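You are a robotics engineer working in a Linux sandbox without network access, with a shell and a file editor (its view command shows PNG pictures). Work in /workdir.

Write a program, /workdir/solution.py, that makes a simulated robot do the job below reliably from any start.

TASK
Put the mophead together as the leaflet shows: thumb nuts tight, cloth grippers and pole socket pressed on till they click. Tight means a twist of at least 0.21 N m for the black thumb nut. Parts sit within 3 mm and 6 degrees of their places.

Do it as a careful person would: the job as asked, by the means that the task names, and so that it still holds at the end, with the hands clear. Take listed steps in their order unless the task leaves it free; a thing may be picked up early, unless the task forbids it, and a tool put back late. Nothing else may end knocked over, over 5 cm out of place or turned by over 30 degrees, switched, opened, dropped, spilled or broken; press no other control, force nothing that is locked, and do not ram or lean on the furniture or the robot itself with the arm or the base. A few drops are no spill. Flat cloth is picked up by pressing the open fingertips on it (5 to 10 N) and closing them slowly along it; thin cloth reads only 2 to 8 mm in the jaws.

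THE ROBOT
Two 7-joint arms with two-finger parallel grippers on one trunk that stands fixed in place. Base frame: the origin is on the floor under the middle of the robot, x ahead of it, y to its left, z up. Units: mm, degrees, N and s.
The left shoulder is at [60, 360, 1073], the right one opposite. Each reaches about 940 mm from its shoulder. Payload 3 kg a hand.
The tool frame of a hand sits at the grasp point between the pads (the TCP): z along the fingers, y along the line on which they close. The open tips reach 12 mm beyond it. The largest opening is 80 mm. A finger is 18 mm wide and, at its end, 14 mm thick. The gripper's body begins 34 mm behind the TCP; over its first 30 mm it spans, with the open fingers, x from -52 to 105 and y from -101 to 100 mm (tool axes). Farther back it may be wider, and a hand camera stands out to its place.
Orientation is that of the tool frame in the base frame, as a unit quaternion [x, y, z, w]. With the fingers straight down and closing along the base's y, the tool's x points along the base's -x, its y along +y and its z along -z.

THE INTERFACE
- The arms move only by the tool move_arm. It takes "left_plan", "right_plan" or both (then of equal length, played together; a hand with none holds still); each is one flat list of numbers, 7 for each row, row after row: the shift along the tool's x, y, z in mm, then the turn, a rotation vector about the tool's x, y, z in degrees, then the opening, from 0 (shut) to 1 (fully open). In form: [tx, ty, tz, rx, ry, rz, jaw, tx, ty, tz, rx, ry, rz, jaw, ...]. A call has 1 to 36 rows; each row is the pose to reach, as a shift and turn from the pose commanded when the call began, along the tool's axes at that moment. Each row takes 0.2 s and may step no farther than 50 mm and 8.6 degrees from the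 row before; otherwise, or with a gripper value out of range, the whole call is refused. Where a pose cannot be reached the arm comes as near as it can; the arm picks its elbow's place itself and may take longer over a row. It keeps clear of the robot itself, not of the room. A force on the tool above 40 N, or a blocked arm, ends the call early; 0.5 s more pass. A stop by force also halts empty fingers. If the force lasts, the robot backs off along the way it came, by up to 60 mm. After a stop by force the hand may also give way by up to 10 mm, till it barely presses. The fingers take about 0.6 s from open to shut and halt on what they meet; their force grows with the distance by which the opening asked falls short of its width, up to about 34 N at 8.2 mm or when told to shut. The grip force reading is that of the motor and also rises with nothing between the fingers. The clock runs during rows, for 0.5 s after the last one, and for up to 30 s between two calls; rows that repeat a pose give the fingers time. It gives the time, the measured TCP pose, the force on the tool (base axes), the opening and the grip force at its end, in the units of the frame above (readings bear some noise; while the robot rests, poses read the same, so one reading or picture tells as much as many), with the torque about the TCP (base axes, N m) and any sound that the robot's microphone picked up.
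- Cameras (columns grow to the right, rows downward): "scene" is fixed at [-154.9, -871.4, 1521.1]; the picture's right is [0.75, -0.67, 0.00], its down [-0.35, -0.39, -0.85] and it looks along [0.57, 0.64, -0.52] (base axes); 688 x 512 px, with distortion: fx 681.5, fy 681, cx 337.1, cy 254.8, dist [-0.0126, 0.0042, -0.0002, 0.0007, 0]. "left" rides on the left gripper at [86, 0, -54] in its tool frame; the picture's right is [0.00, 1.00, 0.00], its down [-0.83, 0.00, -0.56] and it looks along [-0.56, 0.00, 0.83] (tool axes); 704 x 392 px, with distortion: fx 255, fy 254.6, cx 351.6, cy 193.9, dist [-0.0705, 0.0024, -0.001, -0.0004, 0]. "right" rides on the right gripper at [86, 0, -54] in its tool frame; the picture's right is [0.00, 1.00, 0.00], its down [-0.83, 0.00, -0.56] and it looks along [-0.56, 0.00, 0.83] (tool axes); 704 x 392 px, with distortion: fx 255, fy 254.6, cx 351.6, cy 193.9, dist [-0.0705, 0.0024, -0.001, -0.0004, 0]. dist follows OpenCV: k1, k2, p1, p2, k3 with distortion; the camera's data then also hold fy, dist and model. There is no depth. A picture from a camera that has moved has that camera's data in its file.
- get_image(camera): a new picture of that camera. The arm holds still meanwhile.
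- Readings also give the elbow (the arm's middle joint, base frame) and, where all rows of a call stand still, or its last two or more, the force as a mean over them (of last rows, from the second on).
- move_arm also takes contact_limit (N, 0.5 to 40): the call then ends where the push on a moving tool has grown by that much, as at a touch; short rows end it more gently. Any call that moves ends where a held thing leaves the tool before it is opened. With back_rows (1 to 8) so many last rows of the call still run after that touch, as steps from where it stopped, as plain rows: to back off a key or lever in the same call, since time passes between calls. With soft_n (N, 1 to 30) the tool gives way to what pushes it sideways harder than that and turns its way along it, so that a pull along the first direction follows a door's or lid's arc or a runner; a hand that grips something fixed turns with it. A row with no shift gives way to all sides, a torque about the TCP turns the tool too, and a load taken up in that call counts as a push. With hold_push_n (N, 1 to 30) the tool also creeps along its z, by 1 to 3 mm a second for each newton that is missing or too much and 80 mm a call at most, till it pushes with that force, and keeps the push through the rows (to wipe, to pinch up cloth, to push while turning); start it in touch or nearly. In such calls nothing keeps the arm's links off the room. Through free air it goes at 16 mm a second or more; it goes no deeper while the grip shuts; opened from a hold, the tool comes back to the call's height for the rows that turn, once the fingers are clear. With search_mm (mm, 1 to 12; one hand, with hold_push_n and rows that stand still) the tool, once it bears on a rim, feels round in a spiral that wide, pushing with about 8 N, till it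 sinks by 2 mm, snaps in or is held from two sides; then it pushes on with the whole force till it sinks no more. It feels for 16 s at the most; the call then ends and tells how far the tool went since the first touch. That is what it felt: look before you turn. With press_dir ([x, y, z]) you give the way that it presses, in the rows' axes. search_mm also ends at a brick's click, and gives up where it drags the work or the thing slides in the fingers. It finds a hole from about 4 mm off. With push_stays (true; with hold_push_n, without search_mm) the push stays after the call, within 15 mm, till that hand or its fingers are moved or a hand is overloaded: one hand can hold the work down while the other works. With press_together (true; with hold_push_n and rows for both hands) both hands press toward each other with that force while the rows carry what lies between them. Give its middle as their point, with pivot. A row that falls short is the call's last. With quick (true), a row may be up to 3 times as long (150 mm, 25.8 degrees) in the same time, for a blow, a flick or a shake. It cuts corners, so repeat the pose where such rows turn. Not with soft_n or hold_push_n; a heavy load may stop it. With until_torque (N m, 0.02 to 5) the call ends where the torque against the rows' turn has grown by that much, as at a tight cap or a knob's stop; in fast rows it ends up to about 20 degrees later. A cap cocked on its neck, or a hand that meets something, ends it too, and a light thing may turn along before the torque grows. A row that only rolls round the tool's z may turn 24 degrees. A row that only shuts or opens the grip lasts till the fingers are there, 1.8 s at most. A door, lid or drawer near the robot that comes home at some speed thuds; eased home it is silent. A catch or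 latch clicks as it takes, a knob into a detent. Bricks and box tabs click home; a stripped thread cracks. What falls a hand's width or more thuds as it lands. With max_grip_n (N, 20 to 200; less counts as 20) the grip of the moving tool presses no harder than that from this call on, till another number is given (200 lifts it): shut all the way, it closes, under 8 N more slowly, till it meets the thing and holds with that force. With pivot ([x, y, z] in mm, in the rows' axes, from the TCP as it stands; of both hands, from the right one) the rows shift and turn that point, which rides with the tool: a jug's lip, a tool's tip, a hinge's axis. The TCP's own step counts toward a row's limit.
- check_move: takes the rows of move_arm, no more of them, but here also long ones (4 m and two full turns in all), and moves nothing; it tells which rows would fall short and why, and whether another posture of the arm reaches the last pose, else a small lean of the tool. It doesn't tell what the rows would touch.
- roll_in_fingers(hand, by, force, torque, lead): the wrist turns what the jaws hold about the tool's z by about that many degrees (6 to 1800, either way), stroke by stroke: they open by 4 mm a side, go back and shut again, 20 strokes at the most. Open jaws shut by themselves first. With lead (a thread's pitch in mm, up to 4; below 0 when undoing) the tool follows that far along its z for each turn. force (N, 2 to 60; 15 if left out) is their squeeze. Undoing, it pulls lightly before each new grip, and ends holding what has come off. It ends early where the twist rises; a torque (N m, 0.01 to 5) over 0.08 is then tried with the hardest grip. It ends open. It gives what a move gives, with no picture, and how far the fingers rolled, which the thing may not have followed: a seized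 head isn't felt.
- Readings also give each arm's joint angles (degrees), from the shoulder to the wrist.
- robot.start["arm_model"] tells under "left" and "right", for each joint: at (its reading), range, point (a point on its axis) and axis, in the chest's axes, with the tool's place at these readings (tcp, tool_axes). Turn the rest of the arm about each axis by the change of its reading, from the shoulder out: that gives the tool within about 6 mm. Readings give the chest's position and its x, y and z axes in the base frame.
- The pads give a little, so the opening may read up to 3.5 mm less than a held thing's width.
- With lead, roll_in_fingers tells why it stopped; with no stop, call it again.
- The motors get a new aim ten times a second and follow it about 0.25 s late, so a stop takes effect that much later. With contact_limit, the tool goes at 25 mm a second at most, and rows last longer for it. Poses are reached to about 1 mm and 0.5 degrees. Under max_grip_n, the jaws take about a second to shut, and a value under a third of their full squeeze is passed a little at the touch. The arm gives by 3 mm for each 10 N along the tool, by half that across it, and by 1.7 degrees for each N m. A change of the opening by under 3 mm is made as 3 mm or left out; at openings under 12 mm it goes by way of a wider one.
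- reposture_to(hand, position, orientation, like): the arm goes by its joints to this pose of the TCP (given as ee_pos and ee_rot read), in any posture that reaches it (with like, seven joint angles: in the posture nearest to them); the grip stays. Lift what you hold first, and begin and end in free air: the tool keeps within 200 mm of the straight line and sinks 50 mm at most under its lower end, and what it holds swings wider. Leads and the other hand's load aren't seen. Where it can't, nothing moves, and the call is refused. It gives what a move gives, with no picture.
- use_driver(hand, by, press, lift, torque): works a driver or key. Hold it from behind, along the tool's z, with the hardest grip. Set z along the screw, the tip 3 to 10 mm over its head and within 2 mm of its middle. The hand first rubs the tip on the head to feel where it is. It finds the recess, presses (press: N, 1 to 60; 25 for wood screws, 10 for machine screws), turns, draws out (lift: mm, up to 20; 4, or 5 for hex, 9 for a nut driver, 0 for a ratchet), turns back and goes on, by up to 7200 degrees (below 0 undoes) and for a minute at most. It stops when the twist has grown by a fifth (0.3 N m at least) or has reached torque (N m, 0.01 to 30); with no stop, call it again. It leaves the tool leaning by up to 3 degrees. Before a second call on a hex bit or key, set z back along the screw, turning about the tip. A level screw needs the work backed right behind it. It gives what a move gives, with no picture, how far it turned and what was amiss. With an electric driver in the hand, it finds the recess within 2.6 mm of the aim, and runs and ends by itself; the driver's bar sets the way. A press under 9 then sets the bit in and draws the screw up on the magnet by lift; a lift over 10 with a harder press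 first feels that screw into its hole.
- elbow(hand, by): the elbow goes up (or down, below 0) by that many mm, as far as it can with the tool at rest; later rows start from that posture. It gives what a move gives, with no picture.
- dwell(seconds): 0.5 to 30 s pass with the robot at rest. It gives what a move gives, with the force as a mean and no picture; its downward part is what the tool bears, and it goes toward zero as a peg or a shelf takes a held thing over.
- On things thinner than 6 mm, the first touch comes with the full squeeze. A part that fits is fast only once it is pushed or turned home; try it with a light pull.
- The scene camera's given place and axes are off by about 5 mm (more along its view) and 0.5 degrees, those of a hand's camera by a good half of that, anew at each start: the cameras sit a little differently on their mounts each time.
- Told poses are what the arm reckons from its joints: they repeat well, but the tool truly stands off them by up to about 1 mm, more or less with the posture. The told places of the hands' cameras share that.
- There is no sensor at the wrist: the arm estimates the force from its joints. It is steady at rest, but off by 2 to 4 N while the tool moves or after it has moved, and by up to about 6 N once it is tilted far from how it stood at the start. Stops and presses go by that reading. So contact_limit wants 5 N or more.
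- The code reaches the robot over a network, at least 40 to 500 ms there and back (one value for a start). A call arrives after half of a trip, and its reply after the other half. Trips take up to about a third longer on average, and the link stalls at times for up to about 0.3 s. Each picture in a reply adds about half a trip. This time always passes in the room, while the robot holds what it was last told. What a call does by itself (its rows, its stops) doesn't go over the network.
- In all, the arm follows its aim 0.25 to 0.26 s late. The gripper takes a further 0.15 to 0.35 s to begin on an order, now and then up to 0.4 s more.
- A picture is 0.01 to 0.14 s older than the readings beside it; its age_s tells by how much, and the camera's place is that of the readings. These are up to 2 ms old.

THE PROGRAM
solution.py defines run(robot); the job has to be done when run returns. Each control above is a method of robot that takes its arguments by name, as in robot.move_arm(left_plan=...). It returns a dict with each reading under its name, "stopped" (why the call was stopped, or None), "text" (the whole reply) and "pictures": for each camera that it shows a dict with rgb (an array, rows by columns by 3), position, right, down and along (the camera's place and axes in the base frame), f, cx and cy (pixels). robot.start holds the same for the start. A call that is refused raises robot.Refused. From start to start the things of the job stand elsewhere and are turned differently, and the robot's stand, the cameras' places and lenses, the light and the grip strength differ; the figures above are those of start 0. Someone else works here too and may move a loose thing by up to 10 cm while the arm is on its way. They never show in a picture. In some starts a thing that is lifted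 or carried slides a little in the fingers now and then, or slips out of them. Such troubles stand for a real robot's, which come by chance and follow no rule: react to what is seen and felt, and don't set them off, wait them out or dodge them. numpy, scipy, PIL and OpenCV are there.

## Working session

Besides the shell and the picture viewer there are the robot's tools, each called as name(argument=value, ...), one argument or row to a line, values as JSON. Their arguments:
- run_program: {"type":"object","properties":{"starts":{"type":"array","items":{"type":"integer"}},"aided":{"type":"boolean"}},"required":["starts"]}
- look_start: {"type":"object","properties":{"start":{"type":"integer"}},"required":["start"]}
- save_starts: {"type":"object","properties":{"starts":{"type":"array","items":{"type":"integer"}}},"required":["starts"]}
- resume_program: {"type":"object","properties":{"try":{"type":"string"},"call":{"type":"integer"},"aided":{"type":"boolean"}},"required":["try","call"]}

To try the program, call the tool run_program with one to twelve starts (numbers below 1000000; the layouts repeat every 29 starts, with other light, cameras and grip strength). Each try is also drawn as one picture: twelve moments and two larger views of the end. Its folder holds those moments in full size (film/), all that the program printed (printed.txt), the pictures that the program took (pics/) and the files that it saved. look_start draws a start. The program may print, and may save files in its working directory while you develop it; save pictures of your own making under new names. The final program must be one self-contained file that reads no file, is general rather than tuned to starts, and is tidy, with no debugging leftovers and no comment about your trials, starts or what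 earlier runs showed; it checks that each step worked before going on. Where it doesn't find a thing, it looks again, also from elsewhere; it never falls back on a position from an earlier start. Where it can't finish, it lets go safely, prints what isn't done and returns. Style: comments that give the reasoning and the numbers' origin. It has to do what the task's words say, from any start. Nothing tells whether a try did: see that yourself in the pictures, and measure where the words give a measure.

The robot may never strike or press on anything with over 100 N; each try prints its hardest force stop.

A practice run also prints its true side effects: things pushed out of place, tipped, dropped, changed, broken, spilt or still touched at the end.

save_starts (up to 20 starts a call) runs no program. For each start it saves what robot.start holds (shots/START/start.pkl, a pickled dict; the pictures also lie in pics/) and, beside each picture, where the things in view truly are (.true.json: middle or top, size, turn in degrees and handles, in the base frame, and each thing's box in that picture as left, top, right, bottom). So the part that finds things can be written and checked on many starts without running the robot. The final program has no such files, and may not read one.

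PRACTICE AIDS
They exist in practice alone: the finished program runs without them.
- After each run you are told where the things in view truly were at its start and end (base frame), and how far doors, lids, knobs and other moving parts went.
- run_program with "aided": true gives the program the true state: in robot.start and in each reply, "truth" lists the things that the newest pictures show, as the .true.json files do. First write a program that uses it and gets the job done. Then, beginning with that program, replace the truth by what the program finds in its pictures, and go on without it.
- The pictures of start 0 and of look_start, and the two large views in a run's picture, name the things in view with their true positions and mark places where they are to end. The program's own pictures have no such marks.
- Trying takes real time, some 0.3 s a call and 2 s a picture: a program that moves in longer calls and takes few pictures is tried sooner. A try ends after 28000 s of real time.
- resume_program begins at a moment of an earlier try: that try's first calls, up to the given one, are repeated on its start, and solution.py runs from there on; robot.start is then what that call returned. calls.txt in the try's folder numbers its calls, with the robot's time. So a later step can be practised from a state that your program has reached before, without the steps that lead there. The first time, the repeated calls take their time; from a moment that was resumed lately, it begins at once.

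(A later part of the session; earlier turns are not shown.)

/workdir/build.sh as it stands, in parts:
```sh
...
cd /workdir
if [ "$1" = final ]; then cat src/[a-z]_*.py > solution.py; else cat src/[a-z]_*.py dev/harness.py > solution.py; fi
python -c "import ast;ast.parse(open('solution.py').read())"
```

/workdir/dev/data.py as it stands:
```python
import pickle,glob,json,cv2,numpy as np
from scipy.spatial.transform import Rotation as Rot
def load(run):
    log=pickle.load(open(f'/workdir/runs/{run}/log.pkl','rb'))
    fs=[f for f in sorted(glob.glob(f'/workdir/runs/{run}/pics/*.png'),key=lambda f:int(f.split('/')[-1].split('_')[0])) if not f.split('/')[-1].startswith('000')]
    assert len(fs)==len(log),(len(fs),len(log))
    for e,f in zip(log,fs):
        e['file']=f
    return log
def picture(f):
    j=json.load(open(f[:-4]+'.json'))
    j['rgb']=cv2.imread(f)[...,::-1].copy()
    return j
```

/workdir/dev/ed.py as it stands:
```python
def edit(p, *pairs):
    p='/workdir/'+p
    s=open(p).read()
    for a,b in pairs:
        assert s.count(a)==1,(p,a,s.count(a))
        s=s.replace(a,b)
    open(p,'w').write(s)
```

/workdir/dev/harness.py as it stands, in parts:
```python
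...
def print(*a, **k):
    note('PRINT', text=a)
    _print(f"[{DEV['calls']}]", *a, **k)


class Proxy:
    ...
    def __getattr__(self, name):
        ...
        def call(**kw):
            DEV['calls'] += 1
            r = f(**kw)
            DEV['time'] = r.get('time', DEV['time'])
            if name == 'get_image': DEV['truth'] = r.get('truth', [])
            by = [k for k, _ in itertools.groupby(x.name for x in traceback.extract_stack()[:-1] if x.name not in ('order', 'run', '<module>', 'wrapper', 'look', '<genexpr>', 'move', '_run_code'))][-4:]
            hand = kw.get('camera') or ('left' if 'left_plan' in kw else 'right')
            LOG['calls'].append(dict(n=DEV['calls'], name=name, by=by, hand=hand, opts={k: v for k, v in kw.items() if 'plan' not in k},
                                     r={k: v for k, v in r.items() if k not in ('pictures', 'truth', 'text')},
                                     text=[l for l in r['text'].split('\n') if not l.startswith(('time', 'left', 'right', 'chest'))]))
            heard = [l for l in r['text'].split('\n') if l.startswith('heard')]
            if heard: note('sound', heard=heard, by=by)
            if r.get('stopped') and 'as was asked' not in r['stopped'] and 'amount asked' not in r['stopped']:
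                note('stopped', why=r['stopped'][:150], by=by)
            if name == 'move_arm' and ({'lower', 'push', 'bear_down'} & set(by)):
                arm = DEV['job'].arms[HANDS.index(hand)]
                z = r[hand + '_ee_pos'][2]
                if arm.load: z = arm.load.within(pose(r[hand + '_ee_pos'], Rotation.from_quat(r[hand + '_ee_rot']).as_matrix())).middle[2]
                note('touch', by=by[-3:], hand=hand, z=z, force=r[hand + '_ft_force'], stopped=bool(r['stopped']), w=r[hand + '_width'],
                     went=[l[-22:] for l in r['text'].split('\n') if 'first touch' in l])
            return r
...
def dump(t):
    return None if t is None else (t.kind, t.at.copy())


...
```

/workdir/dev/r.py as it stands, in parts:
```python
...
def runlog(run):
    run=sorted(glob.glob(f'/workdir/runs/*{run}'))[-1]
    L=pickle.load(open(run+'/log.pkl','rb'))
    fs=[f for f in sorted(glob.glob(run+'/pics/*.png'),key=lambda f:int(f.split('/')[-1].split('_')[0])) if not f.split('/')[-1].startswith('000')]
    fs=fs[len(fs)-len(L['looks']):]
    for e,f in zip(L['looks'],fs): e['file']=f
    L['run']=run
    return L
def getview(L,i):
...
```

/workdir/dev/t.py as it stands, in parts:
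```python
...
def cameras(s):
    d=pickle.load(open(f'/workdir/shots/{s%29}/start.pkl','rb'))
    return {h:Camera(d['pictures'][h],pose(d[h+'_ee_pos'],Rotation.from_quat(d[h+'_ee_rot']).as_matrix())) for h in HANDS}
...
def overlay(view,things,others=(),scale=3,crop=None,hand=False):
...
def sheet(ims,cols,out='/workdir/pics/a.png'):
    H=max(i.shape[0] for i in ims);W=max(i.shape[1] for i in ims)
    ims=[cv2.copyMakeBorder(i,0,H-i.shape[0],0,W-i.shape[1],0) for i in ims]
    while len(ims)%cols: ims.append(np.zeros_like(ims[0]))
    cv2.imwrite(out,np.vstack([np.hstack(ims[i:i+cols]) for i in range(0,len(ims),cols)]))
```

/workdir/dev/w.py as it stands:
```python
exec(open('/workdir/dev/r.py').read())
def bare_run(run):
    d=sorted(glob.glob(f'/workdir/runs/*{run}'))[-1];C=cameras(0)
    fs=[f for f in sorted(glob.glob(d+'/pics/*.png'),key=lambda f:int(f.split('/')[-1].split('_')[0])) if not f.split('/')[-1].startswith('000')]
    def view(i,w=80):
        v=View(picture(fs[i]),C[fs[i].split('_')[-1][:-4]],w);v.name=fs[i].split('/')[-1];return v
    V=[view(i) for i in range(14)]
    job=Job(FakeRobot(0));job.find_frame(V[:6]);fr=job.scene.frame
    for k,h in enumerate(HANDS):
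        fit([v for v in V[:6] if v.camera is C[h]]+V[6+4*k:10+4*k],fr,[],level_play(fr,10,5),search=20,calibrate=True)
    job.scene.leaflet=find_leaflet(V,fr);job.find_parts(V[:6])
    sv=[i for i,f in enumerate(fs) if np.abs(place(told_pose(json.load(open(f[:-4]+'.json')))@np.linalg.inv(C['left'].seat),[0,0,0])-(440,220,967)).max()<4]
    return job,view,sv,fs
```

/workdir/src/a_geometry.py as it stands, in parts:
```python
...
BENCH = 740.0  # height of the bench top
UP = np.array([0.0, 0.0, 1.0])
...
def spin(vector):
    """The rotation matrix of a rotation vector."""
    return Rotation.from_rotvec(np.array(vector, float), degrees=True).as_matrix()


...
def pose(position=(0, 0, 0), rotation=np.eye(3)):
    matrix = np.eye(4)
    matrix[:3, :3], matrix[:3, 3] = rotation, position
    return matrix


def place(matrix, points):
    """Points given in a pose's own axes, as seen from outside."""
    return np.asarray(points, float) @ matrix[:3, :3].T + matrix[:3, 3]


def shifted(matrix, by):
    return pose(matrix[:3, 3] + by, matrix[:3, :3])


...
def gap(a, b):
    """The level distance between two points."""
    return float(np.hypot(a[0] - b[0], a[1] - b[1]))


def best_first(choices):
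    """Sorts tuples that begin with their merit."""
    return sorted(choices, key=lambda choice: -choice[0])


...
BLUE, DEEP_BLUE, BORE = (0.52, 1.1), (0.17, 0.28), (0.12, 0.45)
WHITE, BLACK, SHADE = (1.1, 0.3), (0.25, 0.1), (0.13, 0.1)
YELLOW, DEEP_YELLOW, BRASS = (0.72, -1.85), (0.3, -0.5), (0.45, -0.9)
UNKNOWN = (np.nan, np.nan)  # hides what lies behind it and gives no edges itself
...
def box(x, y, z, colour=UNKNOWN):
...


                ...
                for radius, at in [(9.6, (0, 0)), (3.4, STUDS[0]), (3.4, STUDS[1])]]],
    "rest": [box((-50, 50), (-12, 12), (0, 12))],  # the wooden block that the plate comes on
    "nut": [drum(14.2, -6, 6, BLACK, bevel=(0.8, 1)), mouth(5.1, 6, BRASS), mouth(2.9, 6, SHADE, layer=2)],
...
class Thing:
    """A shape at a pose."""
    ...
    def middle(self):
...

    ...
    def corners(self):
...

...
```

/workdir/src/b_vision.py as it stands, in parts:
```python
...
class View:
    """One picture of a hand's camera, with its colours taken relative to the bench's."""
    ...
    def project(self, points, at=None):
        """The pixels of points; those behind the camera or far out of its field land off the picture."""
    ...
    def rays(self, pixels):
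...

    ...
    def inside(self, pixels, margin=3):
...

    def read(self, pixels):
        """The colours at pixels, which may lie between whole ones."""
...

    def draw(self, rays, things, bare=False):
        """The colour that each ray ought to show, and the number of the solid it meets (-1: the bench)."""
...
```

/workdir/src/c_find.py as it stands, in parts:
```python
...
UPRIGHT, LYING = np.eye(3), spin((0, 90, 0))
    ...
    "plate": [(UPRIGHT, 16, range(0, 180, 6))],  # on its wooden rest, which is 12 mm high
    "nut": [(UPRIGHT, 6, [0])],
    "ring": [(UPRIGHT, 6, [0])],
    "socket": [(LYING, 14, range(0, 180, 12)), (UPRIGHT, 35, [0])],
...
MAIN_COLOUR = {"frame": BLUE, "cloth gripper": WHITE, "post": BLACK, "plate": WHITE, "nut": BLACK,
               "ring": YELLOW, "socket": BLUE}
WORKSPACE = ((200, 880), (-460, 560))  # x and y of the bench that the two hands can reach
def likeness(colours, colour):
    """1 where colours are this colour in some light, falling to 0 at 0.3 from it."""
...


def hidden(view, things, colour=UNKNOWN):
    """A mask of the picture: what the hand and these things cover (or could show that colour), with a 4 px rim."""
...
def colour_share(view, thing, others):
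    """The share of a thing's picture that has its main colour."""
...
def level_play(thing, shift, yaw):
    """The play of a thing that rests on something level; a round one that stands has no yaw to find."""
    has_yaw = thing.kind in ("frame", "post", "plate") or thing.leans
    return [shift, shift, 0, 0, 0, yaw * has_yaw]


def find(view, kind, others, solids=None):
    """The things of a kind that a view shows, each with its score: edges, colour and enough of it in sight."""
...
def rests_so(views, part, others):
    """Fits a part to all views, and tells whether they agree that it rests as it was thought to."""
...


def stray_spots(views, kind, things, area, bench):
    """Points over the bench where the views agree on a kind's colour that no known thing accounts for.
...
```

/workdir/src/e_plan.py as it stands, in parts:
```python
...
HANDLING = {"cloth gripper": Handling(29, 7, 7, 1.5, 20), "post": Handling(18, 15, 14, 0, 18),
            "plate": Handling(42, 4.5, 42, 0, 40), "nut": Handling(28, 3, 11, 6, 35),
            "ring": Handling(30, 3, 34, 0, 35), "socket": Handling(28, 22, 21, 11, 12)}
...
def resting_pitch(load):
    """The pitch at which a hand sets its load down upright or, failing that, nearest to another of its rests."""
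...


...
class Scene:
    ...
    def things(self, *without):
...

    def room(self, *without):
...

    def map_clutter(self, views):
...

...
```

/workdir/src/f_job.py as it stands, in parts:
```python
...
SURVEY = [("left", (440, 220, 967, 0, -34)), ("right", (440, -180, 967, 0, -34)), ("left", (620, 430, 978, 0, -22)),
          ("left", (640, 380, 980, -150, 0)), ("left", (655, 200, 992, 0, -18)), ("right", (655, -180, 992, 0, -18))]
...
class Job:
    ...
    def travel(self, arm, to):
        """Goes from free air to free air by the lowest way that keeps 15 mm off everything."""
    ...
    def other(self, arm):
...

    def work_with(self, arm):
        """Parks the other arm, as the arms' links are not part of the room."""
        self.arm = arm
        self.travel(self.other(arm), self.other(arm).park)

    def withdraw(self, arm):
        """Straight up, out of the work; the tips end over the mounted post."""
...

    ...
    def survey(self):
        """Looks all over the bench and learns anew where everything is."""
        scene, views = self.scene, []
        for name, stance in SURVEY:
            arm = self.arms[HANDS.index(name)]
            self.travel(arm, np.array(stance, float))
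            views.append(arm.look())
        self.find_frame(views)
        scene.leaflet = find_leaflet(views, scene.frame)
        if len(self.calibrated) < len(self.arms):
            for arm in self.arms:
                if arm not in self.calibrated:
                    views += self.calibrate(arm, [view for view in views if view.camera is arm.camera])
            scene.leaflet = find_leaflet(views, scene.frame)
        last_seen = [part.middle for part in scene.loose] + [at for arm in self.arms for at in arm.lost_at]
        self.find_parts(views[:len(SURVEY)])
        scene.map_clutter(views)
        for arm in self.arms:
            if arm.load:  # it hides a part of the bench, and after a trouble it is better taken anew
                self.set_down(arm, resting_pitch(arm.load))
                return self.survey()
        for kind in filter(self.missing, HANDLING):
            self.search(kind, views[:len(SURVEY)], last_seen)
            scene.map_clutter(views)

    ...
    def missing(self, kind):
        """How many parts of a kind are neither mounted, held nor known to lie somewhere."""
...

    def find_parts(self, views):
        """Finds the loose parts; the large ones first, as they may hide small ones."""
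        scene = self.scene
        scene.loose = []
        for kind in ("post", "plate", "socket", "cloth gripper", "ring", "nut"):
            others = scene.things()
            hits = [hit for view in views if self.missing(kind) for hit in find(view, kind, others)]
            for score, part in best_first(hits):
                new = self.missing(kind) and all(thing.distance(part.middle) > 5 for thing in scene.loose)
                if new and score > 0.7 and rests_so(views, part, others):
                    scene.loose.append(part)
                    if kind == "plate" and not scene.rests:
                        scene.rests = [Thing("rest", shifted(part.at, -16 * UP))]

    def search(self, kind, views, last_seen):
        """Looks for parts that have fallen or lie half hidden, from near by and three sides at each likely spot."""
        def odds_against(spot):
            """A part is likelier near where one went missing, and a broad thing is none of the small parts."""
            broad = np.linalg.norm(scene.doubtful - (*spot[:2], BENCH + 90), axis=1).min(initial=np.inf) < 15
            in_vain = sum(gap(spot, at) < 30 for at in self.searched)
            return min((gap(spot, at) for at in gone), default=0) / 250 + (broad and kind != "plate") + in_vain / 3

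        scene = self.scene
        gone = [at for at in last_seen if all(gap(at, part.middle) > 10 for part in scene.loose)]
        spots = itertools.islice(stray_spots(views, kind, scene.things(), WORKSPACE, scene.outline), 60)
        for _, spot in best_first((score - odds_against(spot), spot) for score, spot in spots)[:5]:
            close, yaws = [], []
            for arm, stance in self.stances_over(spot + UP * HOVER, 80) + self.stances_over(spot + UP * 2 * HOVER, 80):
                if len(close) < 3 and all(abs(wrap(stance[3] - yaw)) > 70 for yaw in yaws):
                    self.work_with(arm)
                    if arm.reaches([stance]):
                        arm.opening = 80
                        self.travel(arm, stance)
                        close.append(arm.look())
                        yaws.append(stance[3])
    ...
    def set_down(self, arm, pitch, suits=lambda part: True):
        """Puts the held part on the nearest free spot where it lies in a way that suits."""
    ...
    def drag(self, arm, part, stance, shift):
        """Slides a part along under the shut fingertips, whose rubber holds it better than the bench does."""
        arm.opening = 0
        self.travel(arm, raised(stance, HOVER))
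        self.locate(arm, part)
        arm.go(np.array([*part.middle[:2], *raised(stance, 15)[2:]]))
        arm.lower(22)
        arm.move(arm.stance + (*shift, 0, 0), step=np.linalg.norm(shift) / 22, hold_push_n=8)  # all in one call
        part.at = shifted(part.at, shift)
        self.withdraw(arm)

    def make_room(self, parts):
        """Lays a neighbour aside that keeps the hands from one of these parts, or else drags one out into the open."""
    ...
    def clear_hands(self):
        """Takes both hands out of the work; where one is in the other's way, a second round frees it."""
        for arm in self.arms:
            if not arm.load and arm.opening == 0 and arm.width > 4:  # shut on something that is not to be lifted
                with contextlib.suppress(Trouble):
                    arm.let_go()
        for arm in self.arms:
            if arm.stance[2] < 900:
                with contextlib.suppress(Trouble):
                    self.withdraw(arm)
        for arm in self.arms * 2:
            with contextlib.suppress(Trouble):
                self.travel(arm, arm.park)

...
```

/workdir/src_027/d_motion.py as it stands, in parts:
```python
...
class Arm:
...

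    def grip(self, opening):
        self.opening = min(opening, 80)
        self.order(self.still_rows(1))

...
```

```bash
cd /workdir && cat > /tmp/w7.py <<'E'
exec(open('/workdir/dev/w.py').read())
L=runlog('030_start1039')
ims=[]
for i in range(6):
    v=getview(L,i)
    r=Thing('ring',pose((361,154,746)))
    if not v.inside(v.project(r.middle[None]))[0]: continue
    circ=np.array([(np.cos(a),np.sin(a),0) for a in np.radians(np.arange(0,360,30))])
    print(i,v.read(v.project(r.middle+circ*12.3+UP*6)).mean(0),'share',colour_share(v,r,[]),[(round(s,2),t.middle.round()) for s,t in find(v,'ring',[]) if gap(t.middle,r.middle)<20])
    ims.append(overlay(v,[r],crop='auto'))
sheet(ims,4)
import os
for run in sorted(glob.glob('/workdir/runs/02[56]*')):
    L=runlog(os.path.basename(run));out=[]
    for i in range(6):
        v=getview(L,i)
        for t in L['looks'][i]['truth']:
            if t['name']=='yellow marker ring' and t['tilt']<5:
                px=v.project(np.array(t['centre'])+circ*12.3+UP*6)
                if v.inside(px).all(): out.append(np.median(v.read(px),0))
    print(os.path.basename(run),np.array(out).round(2).tolist())
E
python /tmp/w7.py
```

```text
0 [ 0.86 -1.38] share 0.08130081300813008 []
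1 [ 0.89 -1.32] share 0.37623762376237624 [(0.52, array([362., 154., 746.]))]
3 [ 0.87 -1.11] share 0.2996941896024465 [(0.38, array([360., 153., 746.]))]
025_start1 [[0.78, -1.32], [0.77, -1.57], [0.76, 0.28]]
025_start13 [[0.59, -1.17], [0.76, -1.61], [0.87, -0.98], [0.85, -1.56], [0.84, -1.58]]
025_start14 [[0.78, -1.33], [0.66, -1.53], [0.73, -0.73], [0.69, -0.98], [0.8, -1.51]]
025_start15 [[0.78, -1.64], [1.17, 0.46], [0.72, -1.3], [0.73, -1.26], [0.8, -1.55], [0.81, -1.41]]
025_start18 [[0.82, -1.49], [0.78, -1.59], [0.63, -0.82]]
025_start2 [[0.85, -1.63], [0.87, -1.78], [0.66, -0.97]]
026_start0 [[0.53, -0.75], [0.8, -1.2], [0.83, -1.61]]
026_start1 [[0.84, -1.64], [0.77, -1.58], [0.78, 0.28]]
026_start10 [[0.85, 0.35], [0.69, -1.24], [0.7, -1.11], [0.7, -1.47], [0.76, -1.49]]
026_start12 [[0.69, -1.33], [0.82, -1.34], [0.75, 0.29]]
026_start16 [[0.84, -1.51], [0.85, -1.69], [0.86, -0.87]]
026_start17 [[0.77, -1.41], [0.82, -1.44], [0.81, -1.61], [0.66, -1.41]]
026_start19 [[0.95, 0.39], [0.68, -1.46], [0.65, -1.22], [0.73, -1.08], [0.68, -1.36], [0.76, -1.67]]
026_start20 [[1.04, 0.35], [0.61, -1.19], [0.72, -1.48], [0.82, -1.46]]
026_start21 [[0.8, 0.03], [0.59, -1.1], [0.83, -1.47], [0.85, -1.63]]
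026_start22 [[0.7, -1.55], [0.61, -1.43], [0.52, -0.95], [0.68, -1.44], [0.71, -1.4]]
026_start8 [[0.68, -1.32], [0.72, -1.58], [0.7, -0.98], [0.71, -1.41], [0.8, -1.33]]
026_start9 [[0.87, -1.42], [0.83, -1.8], [0.85, -0.85]]
```

View /workdir/pics/a.png

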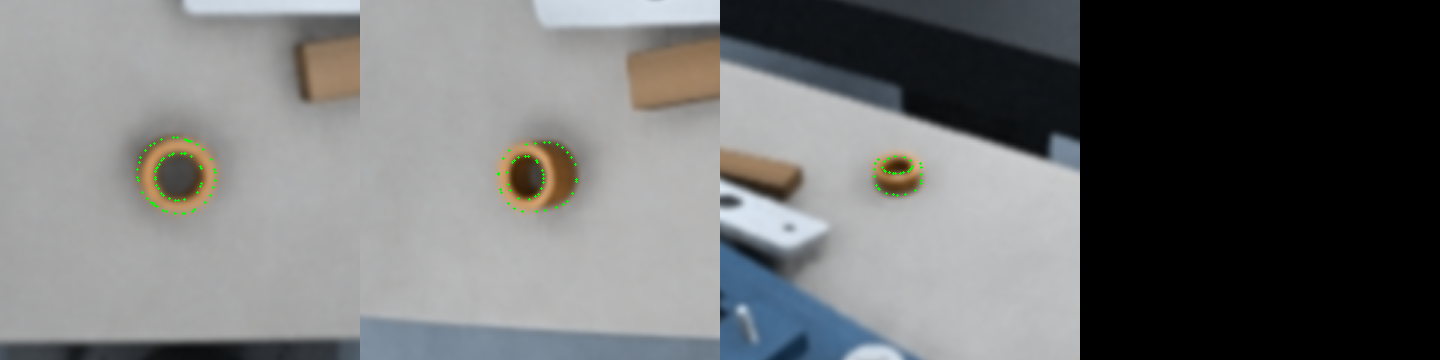

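```bash
cd /workdir && cat > /tmp/w8.py <<'E'
exec(open('/workdir/dev/w.py').read())
import os
D={}
runs=sorted(glob.glob('/workdir/runs/02[567]*'))
for run in runs:
    name=os.path.basename(run)
    try:
        job,view,sv,fs=bare_run(name)
    except Exception as e:
        print(name,e);continue
    sc=job.scene;V=[view(i) for i in range(14)]
    parts=list(sc.loose)
    if name.endswith('1039'): parts.append(Thing('ring',pose((361,154,746))))
    D[name]=dict(V=V,things=[sc.frame,*parts],leaflet=sc.leaflet)
    miss=[k for k in HANDLING if job.missing(k)]
    if miss: print(name,'missing',miss)
import copyreg
out={}
for name,d in D.items():
    for t in d['things']:
        for j,v in enumerate(d['V']):
            px=v.project(t.corners());lo,hi=px.min(0),px.max(0)
            px=lo+np.mgrid[0:1:24j,0:1:24j].reshape(2,-1).T*(hi-lo);px=px[v.inside(px)]
            if len(px)<400: continue
            main=[i for i,s in enumerate(t.solids) if tuple(s.colour)==MAIN_COLOUR[t.kind]]
            col,sol=v.draw(v.rays(px),[t,*[o for o in d['things'] if o is not t]])
            own=np.isin(sol,main)
            if own.sum()>40: out.setdefault((name,t.kind),[]).append((j,v.read(px[own]),col[own][:,0]/MAIN_COLOUR[t.kind][0]))
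pickle.dump(out,open('/tmp/cols.pkl','wb'))
pickle.dump({n:[(t.kind,t.at) for t in d['things']] for n,d in D.items()},open('/tmp/parts.pkl','wb'))
E
time python /tmp/w8.py
cat > /tmp/w9.py <<'E'
exec(open('/workdir/dev/t.py').read())
out=pickle.load(open('/tmp/cols.pkl','rb'))
im=np.zeros((700,1500,3),np.uint8)
P=lambda c:(int(950+c[1]*400),int(680-c[0]*450))
cols={'frame':(255,120,0),'socket':(255,255,0),'cloth gripper':(255,255,255),'plate':(160,160,255),'post':(0,255,0),'nut':(0,0,255),'ring':(0,255,255)}
rng=np.random.default_rng(0)
for (n,k),L in out.items():
    for j,c,l in L:
        for q in c[rng.choice(len(c),10)]: im[np.clip(P(q)[1],0,699),np.clip(P(q)[0],0,1499)]=cols[k]
for k,c in MAIN_COLOUR.items():
    c=np.array(c);cv2.line(im,P(c*.6),P(c*1.25),(255,0,255),1)
cv2.circle(im,P((1,0)),6,(255,0,255));cv2.line(im,P((0,0)),P((1.5,0)),(90,90,90))
cv2.imwrite('/workdir/pics/a.png',im)
for k in cols:
    b=[max(np.mean(likeness(c,MAIN_COLOUR[k])>.3) for j,c,l in L if j<6) for (n,kk),L in out.items() if kk==k]
    m=[np.median([np.mean(likeness(c,MAIN_COLOUR[k])>.3) for j,c,l in L]) for (n,kk),L in out.items() if kk==k]
    print(k,'best view',np.percentile(b,[0,10,50]).round(2),'median view',np.percentile(m,[0,10,50]).round(2))
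E
python /tmp/w9.py
```

```text
027_start1039 missing ['ring']
frame best view [0.96 0.97 0.98] median view [0.95 0.96 0.97]
socket best view [0.86 0.89 0.91] median view [0.78 0.81 0.86]
cloth gripper best view [1. 1. 1.] median view [0.92 0.94 0.96]
plate best view [1. 1. 1.] median view [0.99 1.   1.  ]
post best view [0.91 0.93 0.97] median view [0.89 0.91 0.95]
nut best view [0.77 0.83 0.89] median view [0.59 0.82 0.87]
ring best view [0.41 0.63 0.69] median view [0.33 0.51 0.67]
real	9m38.360s
user	12m19.374s
sys	0m7.117s
```

View /workdir/pics/a.png

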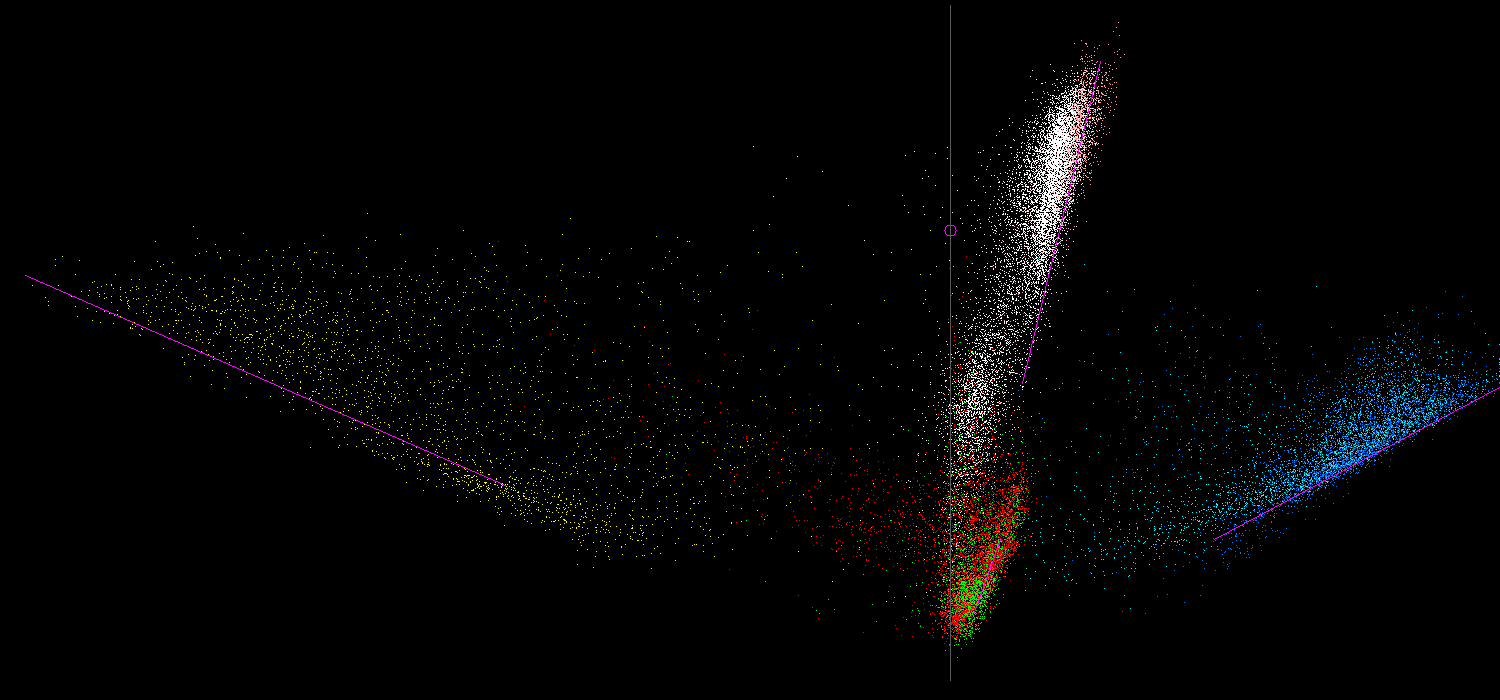

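```bash
cd /workdir && cat > /tmp/w10.py <<'E'
exec(open('/workdir/dev/w.py').read())
out=pickle.load(open('/tmp/cols.pkl','rb'))
for Y in [(0.72,-1.85),(0.72,-1.6),(0.7,-1.5),(0.74,-1.5),(0.7,-1.4),(0.68,-1.35)]:
    R=[L for (n,k),L in out.items() if k=='ring']
    f=lambda sel,fn:np.percentile([sel([fn(likeness(c,Y)) for j,c,l in L if j<6]) for L in R],[0,10,50]).round(2)
    near=[np.mean(likeness(c,Y)>.3) for L in R for j,c,l in L if j>=6]
    print(Y,'best share',f(max,lambda x:np.mean(x>.3)),'median share',f(np.median,lambda x:np.mean(x>.3)),'mean like',f(np.median,np.mean),'near',np.percentile(near,[5,50]).round(2))
# wood and tape
import os
W=[];T=[]
for run in sorted(glob.glob('/workdir/runs/026*'))+['030_start1039','031_start1043']:
    L=runlog(os.path.basename(run));w=[]
    for i,e in enumerate(L['looks']):
        r=[t for t in e['truth'] if t['name']=='wooden rest'];p=[t for t in e['truth'] if t['name']=='keeper plate']
        if r and (not p or gap(p[0]['centre'],r[0]['centre'])>45) and len(w)<4 and e['load'] is None and i%2:
            v=getview(L,i);px=v.project(place(pose(r[0]['centre'],spin(UP*r[0]['yaw'])),[(x,0,6) for x in range(-30,31,10)]))
            if v.inside(px).all() and not hidden(v,[])[tuple(px[3].astype(int)[::-1])]: w.append(np.median(v.read(px),0))
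    v=getview(L,0);m=(v.image[...,1]<-1)&(v.image[...,0]>.6)
    print(os.path.basename(run),np.array(w).round(2).tolist(),'yellowish',np.median(v.image[m],0).round(2),m.sum(), r and r[0]['size'])
E
python /tmp/w10.py
```

```text
(0.72, -1.85) best share [0.41 0.63 0.69] median share [0.33 0.44 0.61] mean like [0.24 0.31 0.4 ] near [0.5  0.73]
(0.72, -1.6) best share [0.54 0.76 0.84] median share [0.53 0.68 0.76] mean like [0.4  0.49 0.58] near [0.72 0.84]
(0.7, -1.5) best share [0.62 0.8  0.88] median share [0.57 0.73 0.8 ] mean like [0.45 0.52 0.6 ] near [0.7  0.85]
(0.74, -1.5) best share [0.71 0.83 0.9 ] median share [0.6  0.77 0.82] mean like [0.46 0.54 0.58] near [0.71 0.85]
(0.7, -1.4) best share [0.76 0.85 0.92] median share [0.64 0.79 0.85] mean like [0.48 0.56 0.61] near [0.63 0.84]
(0.68, -1.35) best share [0.77 0.85 0.92] median share [0.65 0.79 0.86] mean like [0.49 0.57 0.61] near [0.59 0.8 ]
026_start0 [[0.74, -0.99], [0.83, -0.9], [0.71, -0.85], [0.66, -0.71]] yellowish [ 0.76 -1.48] 3241 [100.0, 24.0, 12.0]
026_start1 [[0.76, -0.61], [0.86, -0.98], [0.7, -0.93], [1.0, -0.63]] yellowish [ 0.85 -1.57] 4068 [100.0, 24.0, 12.0]
026_start10 [[0.63, -0.63], [0.78, -0.89], [0.74, -0.69], [0.98, -0.76]] yellowish [ 0.73 -1.44] 3651 [100.0, 24.0, 12.0]
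026_start12 [[0.64, -0.7], [0.75, -0.59], [0.7, -0.62], [0.73, -0.77]] yellowish [ 0.76 -1.47] 3038 [100.0, 24.0, 12.0]
026_start16 [[0.81, -0.94], [0.91, -0.87], [1.06, -0.8], [0.72, -0.81]] yellowish [ 0.78 -1.47] 3832 [100.0, 24.0, 12.0]
026_start17 [[0.8, -0.82], [0.61, -0.65], [0.84, -0.62], [0.75, -0.88]] yellowish [ 0.76 -1.53] 2586 [100.0, 24.0, 12.0]
026_start19 [[0.7, -0.88], [0.67, -0.8], [0.54, -0.61], [0.62, -0.73]] yellowish [ 0.84 -1.6 ] 4061 [100.0, 24.0, 12.0]
026_start20 [[0.77, -0.88], [0.76, -0.86], [0.69, -0.84], [0.76, -0.83]] yellowish [ 0.78 -1.51] 3018 [100.0, 24.0, 12.0]
026_start21 [[0.65, -0.79], [0.6, -0.68], [0.59, -0.63], [0.84, -0.75]] yellowish [ 0.8  -1.48] 2910 [100.0, 24.0, 12.0]
026_start22 [[0.68, -0.8], [0.71, -0.7], [0.71, -0.67], [0.95, -0.67]] yellowish [ 0.75 -1.43] 3675 [100.0, 24.0, 12.0]
026_start8 [[0.86, -0.97], [0.79, -0.8], [0.85, -0.91], [0.81, -0.88]] yellowish [ 0.78 -1.44] 3673 [100.0, 24.0, 12.0]
026_start9 [[0.54, -0.66], [0.57, -0.64], [0.73, -0.55], [0.62, -0.74]] yellowish [ 0.77 -1.41] 4060 [100.0, 24.0, 12.0]
030_start1039 [[0.74, -0.88], [0.6, -0.75], [0.74, -0.78], [0.56, -0.76]] yellowish [ 0.76 -1.49] 3811 [100.0, 24.0, 12.0]
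031_start1043 [[0.65, -0.8], [0.8, -0.82], [0.77, -0.84], [0.71, -0.84]] yellowish [ 0.77 -1.43] 4447 [100.0, 24.0, 12.0]
```

```bash
cd /workdir && cat dev/calls.py; python dev/calls.py 030_start1039 452 462 j t | cut -c1-330
```

```text
import pickle,sys,glob,numpy as np
from scipy.spatial.transform import Rotation
np.set_printoptions(precision=1,suppress=True,linewidth=220)
run=sorted(glob.glob(f'/workdir/runs/*{sys.argv[1]}'))[-1]
L=pickle.load(open(run+'/log.pkl','rb'))
a,b=int(sys.argv[2]),int(sys.argv[3])
for c in L['calls']:
    if a<=c['n']<=b:
        r,h=c['r'],c['hand']
        if h+'_ee_pos' not in r: print(c['n'],c['name'],str(r)[:330]);continue
        R=Rotation.from_quat(r[h+'_ee_rot']).as_matrix();yaw=np.degrees(np.arctan2(R[1,1],R[0,1]))-90
        ah,_,up=Rotation.from_euler('z',-yaw,degrees=True).as_matrix()@R[:,2]
        print(c['n'],'/'.join(c['by'][-3:]),h[0],np.array(r[h+'_ee_pos']),f"yaw {yaw:.0f} p {np.degrees(np.arctan2(ah,-up)):.0f}",'F',np.array(r[h+'_ft_force']),'w',r[h+'_width'],
              *([np.array(r[h+'_joint angles']).round().astype(int)] if 'j' in sys.argv[4:] else []),*([' '.join(c['text'])[:260]] if 't' in sys.argv[4:] else []),*[v for k,v in r.items() if 'out of reach' in k])
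452 make_room/drag/go r [423.9  91.2 774.1] yaw 52 p -0 F [0.8 0.4 1.2] w 0.0 [  4  49  47 115 -56  42  34] stops so far: 1, the hardest at 40 N
453 make_room/drag/lower r [424.9  91.5 760.3] yaw 52 p -0 F [ 0.3 -0.9  2.2] w 0.0 [  5  51  45 114 -57  41  35] stops so far: 1, the hardest at 40 N stopped in row 8 (right hand): the force on the tool changed by as much as was asked; the commanded pose now lies on the row's line, as far along as the tool got
454 fetch/make_room/drag r [418.7  98.9 760.1] yaw 52 p 0 F [ 1.5 -1.6  7.4] w 0.0 [  6  51  45 114 -57  41  35] stops so far: 1, the hardest at 40 N
455 drag/withdraw/go r [417.3  98.2 826.5] yaw 52 p -0 F [1.7 1.8 1.8] w 0.0 [  1  43  52 117 -50  45  32] stops so far: 1, the hardest at 40 N
456 drag/withdraw/go r [418.8  98.9 830.2] yaw 52 p -0 F [0.2 1.2 0.5] w 0.0 [  1  43  52 117 -50  45  31] stops so far: 1, the hardest at 40 N
457 survey/travel/go l [436.7 234.5 971. ] yaw -0 p -32 F [ 1.1 -0.6 -0.8] w 79.9 [-84 -66  83 126  50 110 -31] stops so far: 1, the hardest at 40 N row 7 (row 7: the arm would meet the other arm; short by 17.0 mm and 2.0 degrees)
458 survey/travel/go l [436.9 234.9 971.3] yaw 0 p -32 F [ 1.2 -0.2 -1.1] w 79.9 [-84 -66  83 126  51 110 -31] stops so far: 1, the hardest at 40 N row 1 (row 1: the arm would meet the other arm; short by 15.0 mm and 2.0 degrees)
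459 survey/travel/go l [436.9 234.9 971.3] yaw 0 p -32 F [ 1.1 -0.3 -1.1] w 79.9 [-84 -66  83 126  51 110 -31] stops so far: 1, the hardest at 40 N row 1 (row 1: the arm would meet the other arm; short by 16.0 mm and 2.0 degrees)
460 clear_hands/withdraw/go r [419.   99.1 856. ] yaw 52 p -0 F [-0.9  1.7  0.1] w 0.0 [  2  38  52 118 -43  45  28] stops so far: 1, the hardest at 40 N row 2 (row 2: the arm would meet the other arm; short by 25.0 mm and 0.0 degrees)
461 clear_hands/withdraw/go r [419.1  99.  855.8] yaw 52 p -0 F [-0.9  1.6  0.1] w 0.0 [  2  38  52 118 -43  45  28] stops so far: 1, the hardest at 40 N row 1 (row 1: the arm would meet the other arm; short by 24.0 mm and 0.0 degrees)
462 clear_hands/withdraw/go r [419.1  99.  855.8] yaw 52 p -0 F [-1.   1.6  0.2] w 0.0 [  2  38  52 118 -43  45  28] stops so far: 1, the hardest at 40 N row 1 (row 1: the arm would meet the other arm; short by 24.0 mm and 0.0 degrees)
```

```bash
cd /workdir && cat > /tmp/w11.py <<'E'
import pickle,sys,glob,numpy as np
for run in sys.argv[1:]:
    run=sorted(glob.glob(f'/workdir/runs/*{run}'))[-1]
    L=pickle.load(open(run+'/log.pkl','rb'))
    for h,s in (('left',1),('right',-1)):
        out=[];last=-99
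        for c in L['calls']:
            r=c['r']
            if c['name']=='move_arm' and c['hand']==h and np.abs(np.array(r[h+'_ee_pos'])-(400,520*s,1040)).max()<5:
                out.append(f"{c['n']}:{np.array(r[h+'_joint angles'])[[0,1,2]].round().astype(int).tolist()}{np.array(r[h+'_elbow']).round(-1).astype(int).tolist()}".replace(' ',''))
        print(run[-14:],h[0],*out[::max(1,len(out)//4)],out[-1])
E
python /tmp/w11.py 030_start1039 026_start0 026_start8 026_start21; ls runs | grep -E "^02[2-4]"
```

```text
/030_start1039 l 22:[-81,-45,51][90,160,1330] 129:[-72,-39,44][70,200,1360] 215:[-147,48,127][-70,520,1320] 297:[-85,-49,55][110,150,1320] 385:[-87,-52,56][120,140,1310] 463:[-96,-62,61][160,110,1260] 463:[-96,-62,61][160,110,1260]
/030_start1039 r 13:[-8,-30,-17][-30,-370,1390] 122:[-16,-29,-9][-20,-350,1390] 219:[-19,-29,-6][-20,-340,1390] 371:[-56,-32,29][30,-250,1380] 464:[-140,55,121][-70,-570,1290] 465:[-140,55,122][-70,-560,1290]
uns/026_start0 l 22:[0,-31,-24][-40,390,1380] 200:[1,-32,-26][-40,400,1380] 330:[1,-31,-25][-40,400,1380] 483:[1,-32,-26][-50,400,1380] 484:[2,-31,-26][-40,400,1380] 517:[1,-32,-26][-40,400,1380] 550:[7,-33,-31][-50,420,1380] 550:[7,-33,-31][-50,420,1380]
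uns/026_start0 r 13:[-12,-29,-13][-30,-360,1390] 88:[-24,-28,-1][-10,-330,1390] 219:[-16,-29,-9][-20,-350,1390] 480:[-40,-29,14][10,-290,1390] 510:[-147,48,126][-70,-530,1320] 530:[-147,48,127][-70,-530,1320] 585:[-65,-36,38][50,-220,1370] 585:[-65,-36,38][50,-220,1370]
uns/026_start8 l 22:[-2,-31,-23][-40,390,1380] 64:[-1,-31,-23][-40,390,1380] 378:[-1,-30,-24][-40,390,1380] 538:[2,-32,-26][-50,400,1380] 566:[1,-31,-26][-40,400,1380] 566:[1,-31,-26][-40,400,1380]
uns/026_start8 r 13:[-10,-30,-14][-30,-360,1390] 60:[-66,-37,39][50,-210,1370] 249:[-80,-45,51][90,-170,1330] 382:[-56,-32,30][30,-250,1380] 563:[-51,-31,26][30,-260,1380] 615:[-147,49,126][-80,-530,1320]
ns/026_start21 l 22:[-5,-30,-19][-30,380,1390] 176:[0,-31,-24][-40,390,1380] 358:[-44,-30,18][20,280,1390] 379:[-34,-28,8][0,310,1390] 516:[-37,-30,11][0,300,1390] 540:[-41,-30,15][10,290,1390] 540:[-41,-30,15][10,290,1390]
ns/026_start21 r 13:[-12,-29,-13][-30,-360,1390] 92:[-23,-28,-2][-10,-330,1390] 203:[-19,-29,-6][-20,-340,1390] 361:[-21,-28,-4][-20,-340,1390] 513:[-22,-29,-3][-20,-340,1390] 537:[-32,-29,7][0,-310,1390] 584:[-67,-36,40][60,-220,1370] 584:[-67,-36,40][60,-220,1370]
022_start2
022_start4
023_start11
023_start2
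023_start3
024_start6
024_start7
```

```bash
cd /workdir && cat > /tmp/e3.py <<'E'
exec(open('/workdir/dev/ed.py').read())
edit('src/a_geometry.py',
('''YELLOW, DEEP_YELLOW, BRASS = (0.72, -1.85), (0.3, -0.5), (0.45, -0.9)''','''YELLOW, DEEP_YELLOW, BRASS, WOOD = (0.72, -1.5), (0.3, -0.5), (0.45, -0.9), (0.72, -0.78)'''),
('''box((-50, 50), (-12, 12), (0, 12))]''','''box((-50, 50), (-12, 12), (-6, 6), WOOD)]'''))
edit('src/c_find.py',
('''    "nut": [(UPRIGHT, 6, [0])],
''','''    "rest": [(UPRIGHT, 6, range(0, 180, 6))],
    "nut": [(UPRIGHT, 6, [0])],
'''),
('''               "ring": YELLOW, "socket": BLUE}''','''               "ring": YELLOW, "socket": BLUE, "rest": WOOD}'''),
('''("frame", "post", "plate") or thing.leans''','''("frame", "post", "plate", "rest") or thing.leans'''))
edit('src/d_motion.py',
('''    def grip(self, opening):''','''    def raise_elbow(self):
        """The elbow drifts down and inward over many moves. With the hand parked it can stand 1390 mm high."""
        if self.reading[self.name + "_elbow"][2] < 1370:
            with contextlib.suppress(self.robot.Refused):
                self.reading = self.robot.elbow(hand=self.name, by=150)

    def grip(self, opening):'''))
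edit('src/f_job.py',
('''    def work_with(self, arm):
        """Parks the other arm, as the arms' links are not part of the room."""
        self.arm = arm
        self.travel(self.other(arm), self.other(arm).park)
''','''    def park(self, arm):
        self.travel(arm, arm.park)
        arm.raise_elbow()

    def work_with(self, arm):
        """Parks the other arm, as the arms' links are not part of the room."""
        self.arm = arm
        self.park(self.other(arm))
'''),
('''                self.set_down(arm, resting_pitch(arm.load))
                return self.survey()
''','''                self.set_down(arm, resting_pitch(arm.load))
                self.park(arm)
                return self.survey()
'''),
('''            scene.map_clutter(views)

    def find_frame''','''            scene.map_clutter(views)
        self.find_rest(views[:len(SURVEY)])

    def find_frame'''),
('''                    scene.loose.append(part)
                    if kind == "plate" and not scene.rests:
                        scene.rests = [Thing("rest", shifted(part.at, -16 * UP))]
''','''                    scene.loose.append(part)

    def find_rest(self, views):
        """Finds the plate's wooden rest, which the map of the clutter misses where it lies next to a part."""
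        scene = self.scene
        hits = best_first(hit for view in views for hit in find(view, "rest", scene.things()))
        seen = [rest for score, rest in hits[:1] if score > 0.5]
        covered = [Thing("rest", shifted(part.at, -10 * UP)) for part in scene.loose
                   if part.kind == "plate" and part.upright and abs(part.bottom - BENCH - 12) < 2]
        scene.rests = seen or covered or scene.rests
'''),
('''            in_vain = sum(gap(spot, at) < 30 for at in self.searched)
            return min((gap(spot, at) for at in gone), default=0) / 250 + (broad and kind != "plate") + in_vain / 3
''','''            in_vain = sum(gap(spot, at) < 45 for at in self.searched)
            return min((gap(spot, at) for at in gone), default=0) / 250 + (broad and kind != "plate") + in_vain / 2
'''),
('''        spots = itertools.islice(stray_spots(views, kind, scene.things(), WORKSPACE, scene.outline), 60)
        for _, spot in best_first((score - odds_against(spot), spot) for score, spot in spots)[:5]:
''','''        spots = list(itertools.islice(stray_spots(views, kind, scene.things(), WORKSPACE, scene.outline), 60))
        for _ in spots[:5]:
            _, spot = max(spots, key=lambda item: item[0] - odds_against(item[1]))
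'''),
('''        part.at = shifted(part.at, shift)
        self.withdraw(arm)
''','''        part.at = shifted(part.at, shift)
        self.withdraw(arm)
        self.park(arm)
'''),
('''            with contextlib.suppress(Trouble):
                self.travel(arm, arm.park)
''','''            with contextlib.suppress(Trouble):
                self.park(arm)
'''))
edit('dev/harness.py',("hand = kw.get('camera') or (","hand = kw.get('camera') or kw.get('hand') or ("))
E
python /tmp/e3.py; cat > /tmp/w12.py <<'E'
exec(open('/workdir/dev/w.py').read())
P=pickle.load(open('/tmp/parts.pkl','rb'));C=cameras(0)
for name in list(P)[int(sys.argv[1])::2]:
    d='/workdir/runs/'+name
    fs=[f for f in sorted(glob.glob(d+'/pics/*.png'),key=lambda f:int(f.split('/')[-1].split('_')[0])) if not f.split('/')[-1].startswith('000')]
    V=[View(picture(f),C[f.split('_')[-1][:-4]],80) for f in fs[:6]]
    T=[Thing(k,a) for k,a in P[name]];ring=[t for t in T if t.kind=='ring'][0];others=[t for t in T if t.kind not in('ring','nut')]
    good=[];bad=0;rest=0
    for v in V:
        for i,(s,t) in enumerate(find(v,'ring',others)):
            if gap(t.middle,ring.middle)<12: good.append(f'{s:.2f}#{i}')
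            else: bad=max(bad,s)
        rest=max([rest]+[s for s,t in find(v,'rest',T)])
    print(name[4:],*good,f'| false {bad:.2f} rest {rest:.2f}')
E
export OMP_NUM_THREADS=1 OPENBLAS_NUM_THREADS=1; (python /tmp/w12.py 0 > /tmp/o0 & python /tmp/w12.py 1 > /tmp/o1; wait); cat /tmp/o0 /tmp/o1
```

```text
start1 0.95#0 1.00#0 0.96#1 | false 0.37 rest 0.45
start14 1.00#0 0.90#0 0.57#0 1.00#0 0.98#1 | false 0.30 rest 0.56
start18 0.95#0 0.98#0 | false 0.48 rest 0.52
start0 1.00#0 1.00#0 0.98#0 | false 0.34 rest 0.29
start10 0.88#0 0.89#0 0.94#0 0.97#0 | false 0.48 rest 0.52
start16 1.00#0 0.84#0 0.73#0 | false 0.37 rest 0.64
start19 0.89#0 0.95#0 0.88#0 1.00#0 0.91#0 | false 0.42 rest 0.58
start21 0.80#0 0.73#4 0.82#0 0.98#0 | false 0.32 rest 0.32
start8 0.86#0 0.90#0 0.63#0 0.90#0 1.00#1 | false 0.44 rest 0.45
start1018 1.00#0 0.98#0 0.98#0 0.84#0 | false 0.33 rest 0.29
start1020 0.96#0 0.98#0 | false 0.47 rest 0.65
start1022 1.00#0 1.00#0 0.84#0 0.95#0 0.82#1 | false 0.36 rest 0.00
start1038 0.98#0 0.98#0 1.00#0 0.31#5 | false 0.38 rest 0.64
start1040 0.77#0 0.93#0 0.92#0 | false 0.47 rest 0.76
start1042 1.00#0 1.00#0 1.00#0 0.72#0 | false 0.36 rest 0.63
start13 0.88#0 0.98#0 0.69#0 0.92#0 1.00#0 | false 0.37 rest 0.82
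start15 0.91#0 0.82#0 0.97#0 0.98#0 | false 0.32 rest 0.45
start2 1.00#0 0.97#0 0.47#0 | false 0.36 rest 0.00
start1 1.00#0 0.98#0 0.84#1 | false 0.30 rest 0.46
start12 1.00#0 | false 1.00 rest 0.18
start17 0.88#0 0.97#0 0.92#0 1.00#0 | false 0.33 rest 0.00
start20 0.85#0 0.93#0 0.97#0 | false 0.40 rest 0.25
start22 0.88#0 0.86#0 0.67#0 0.98#0 0.97#1 | false 0.29 rest 0.56
start9 1.00#0 1.00#0 0.72#0 | false 0.28 rest 0.26
start1019 1.00#0 1.00#0 | false 0.27 rest 0.61
start1021 0.96#0 0.98#0 0.98#0 0.94#0 1.00#0 | false 0.18 rest 0.23
start1026 0.83#0 0.98#0 0.90#0 0.94#0 0.92#0 | false 0.38 rest 0.72
start1039 0.64#3 0.98#0 0.85#0 | false 0.36 rest 0.00
start1041 1.00#0 0.85#0 0.67#0 | false 0.33 rest 0.49
start1043 1.00#0 0.80#0 0.51#1 0.74#0 | false 0.32 rest 0.58
```

```bash
cd /workdir && cat > /tmp/w13.py <<'E'
exec(open('/workdir/dev/w.py').read())
for run in sys.argv[1:]:
    L=runlog(run)
    sv=[i for i,e in enumerate(L['looks']) if np.abs(e['tool'][:3,3]-(440,220,967)).max()<4]
    for i in sv[:3]:
        V=[getview(L,j) for j in range(i,i+6)]
        later=[j for j in range(i+6,len(L['looks'])) if L['looks'][j]['by'][-2:] and 'search' not in L['looks'][j]['by'] and 'calibrate' not in L['looks'][j]['by']]
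        T=getview(L,later[0]).things;T=[t for t in T if t.kind!='rest']
        tr=[t for e in L['looks'][i:i+6] for t in e['truth'] if t['name']=='wooden rest']
        hits=best_first(h for v in V for h in find(v,'rest',T))[:3]
        print(run,i,tr and (tr[0]['centre'],tr[0]['yaw']),[(round(s,2),t.middle[:2].round().tolist(),round(t.yaw),bool(rests_so(V,t,T))) for s,t in hits])
E
export OMP_NUM_THREADS=1 OPENBLAS_NUM_THREADS=1; (python /tmp/w13.py 030_start1039 025_start13 026_start16 > /tmp/o0 & python /tmp/w13.py 031_start1043 023_start2 024_start6 > /tmp/o1; wait); cat /tmp/o0 /tmp/o1
```

```text
030_start1039 0 ([410.0, 53.0, 746.0], -81.0) [(1.0, [410.0, 53.0], 99, True), (0.99, [410.0, 53.0], 99, True), (0.84, [411.0, 53.0], 99, True)]
030_start1039 31 ([393.0, 53.0, 746.0], -87.0) [(1.0, [393.0, 52.0], 92, True), (1.0, [393.0, 53.0], 93, True), (0.95, [395.0, 54.0], 91, True)]
030_start1039 54 ([393.0, 53.0, 746.0], -87.0) [(1.0, [393.0, 53.0], 93, True), (1.0, [393.0, 53.0], 93, True), (0.7, [394.0, 54.0], 91, True)]
025_start13 0 ([348.0, -85.0, 746.0], -88.0) [(0.82, [622.0, 555.0], 90, True), (0.74, [622.0, 555.0], 89, True), (0.62, [659.0, 517.0], 0, False)]
025_start13 22 ([348.0, -85.0, 746.0], -88.0) [(0.81, [622.0, 554.0], 90, False), (0.67, [622.0, 555.0], 89, False), (0.61, [659.0, 517.0], 0, False)]
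025_start13 44 ([348.0, -85.0, 746.0], -88.0) [(0.8, [622.0, 555.0], 90, False), (0.72, [622.0, 555.0], 89, False), (0.62, [659.0, 517.0], 0, False)]
026_start16 0 ([347.0, 151.0, 746.0], -71.0) [(0.63, [661.0, 404.0], 0, False), (0.2, [635.0, 366.0], 90, False)]
026_start16 21 ([347.0, 151.0, 746.0], -71.0) [(0.63, [661.0, 404.0], 0, False), (0.21, [635.0, 366.0], 90, False)]
031_start1043 0 ([351.0, -132.0, 746.0], -106.0) [(0.99, [350.0, -131.0], 74, True), (0.82, [352.0, -133.0], 74, True), (0.51, [362.0, -89.0], 75, False)]
031_start1043 18 ([351.0, -132.0, 746.0], -106.0) [(1.0, [349.0, -131.0], 74, True), (1.0, [351.0, -130.0], 73, True), (0.87, [352.0, -132.0], 74, True)]
023_start2 0 ([410.0, 102.0, 746.0], -96.0) []
023_start2 29 ([410.0, 102.0, 746.0], -96.0) []
023_start2 42 ([410.0, 102.0, 746.0], -96.0) [(0.05, [682.0, 418.0], 91, False)]
024_start6 0 ([460.0, -45.0, 746.0], -90.0) [(0.24, [760.0, 300.0], -4, False)]
024_start6 15 ([460.0, -45.0, 746.0], -90.0) [(0.22, [760.0, 301.0], -4, False)]
024_start6 28 ([460.0, -45.0, 746.0], -90.0) [(0.22, [760.0, 301.0], -4, False)]
```

```bash
cd /workdir && cat > /tmp/e4.py <<'E'
exec(open('/workdir/dev/ed.py').read())
edit('src/f_job.py',
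('''        hits = best_first(hit for view in views for hit in find(view, "rest", scene.things()))
        seen = [rest for score, rest in hits[:1] if score > 0.5]
        covered = [Thing("rest", shifted(part.at, -10 * UP)) for part in scene.loose
                   if part.kind == "plate" and part.upright and abs(part.bottom - BENCH - 12) < 2]
        scene.rests = seen or covered or scene.rests
''','''        covered = [Thing("rest", shifted(part.at, -10 * UP)) for part in scene.loose
                   if part.kind == "plate" and part.upright and abs(part.bottom - BENCH - 12) < 2]
        hits = [] if covered else best_first(hit for view in views for hit in find(view, "rest", scene.things()))
        scene.rests = covered or [rest for score, rest in hits[:1] if score > 0.85] or scene.rests
'''))
E
python /tmp/e4.py; ./build.sh && cat dev/rim.py >> solution.py
```

```text
(no output)
```

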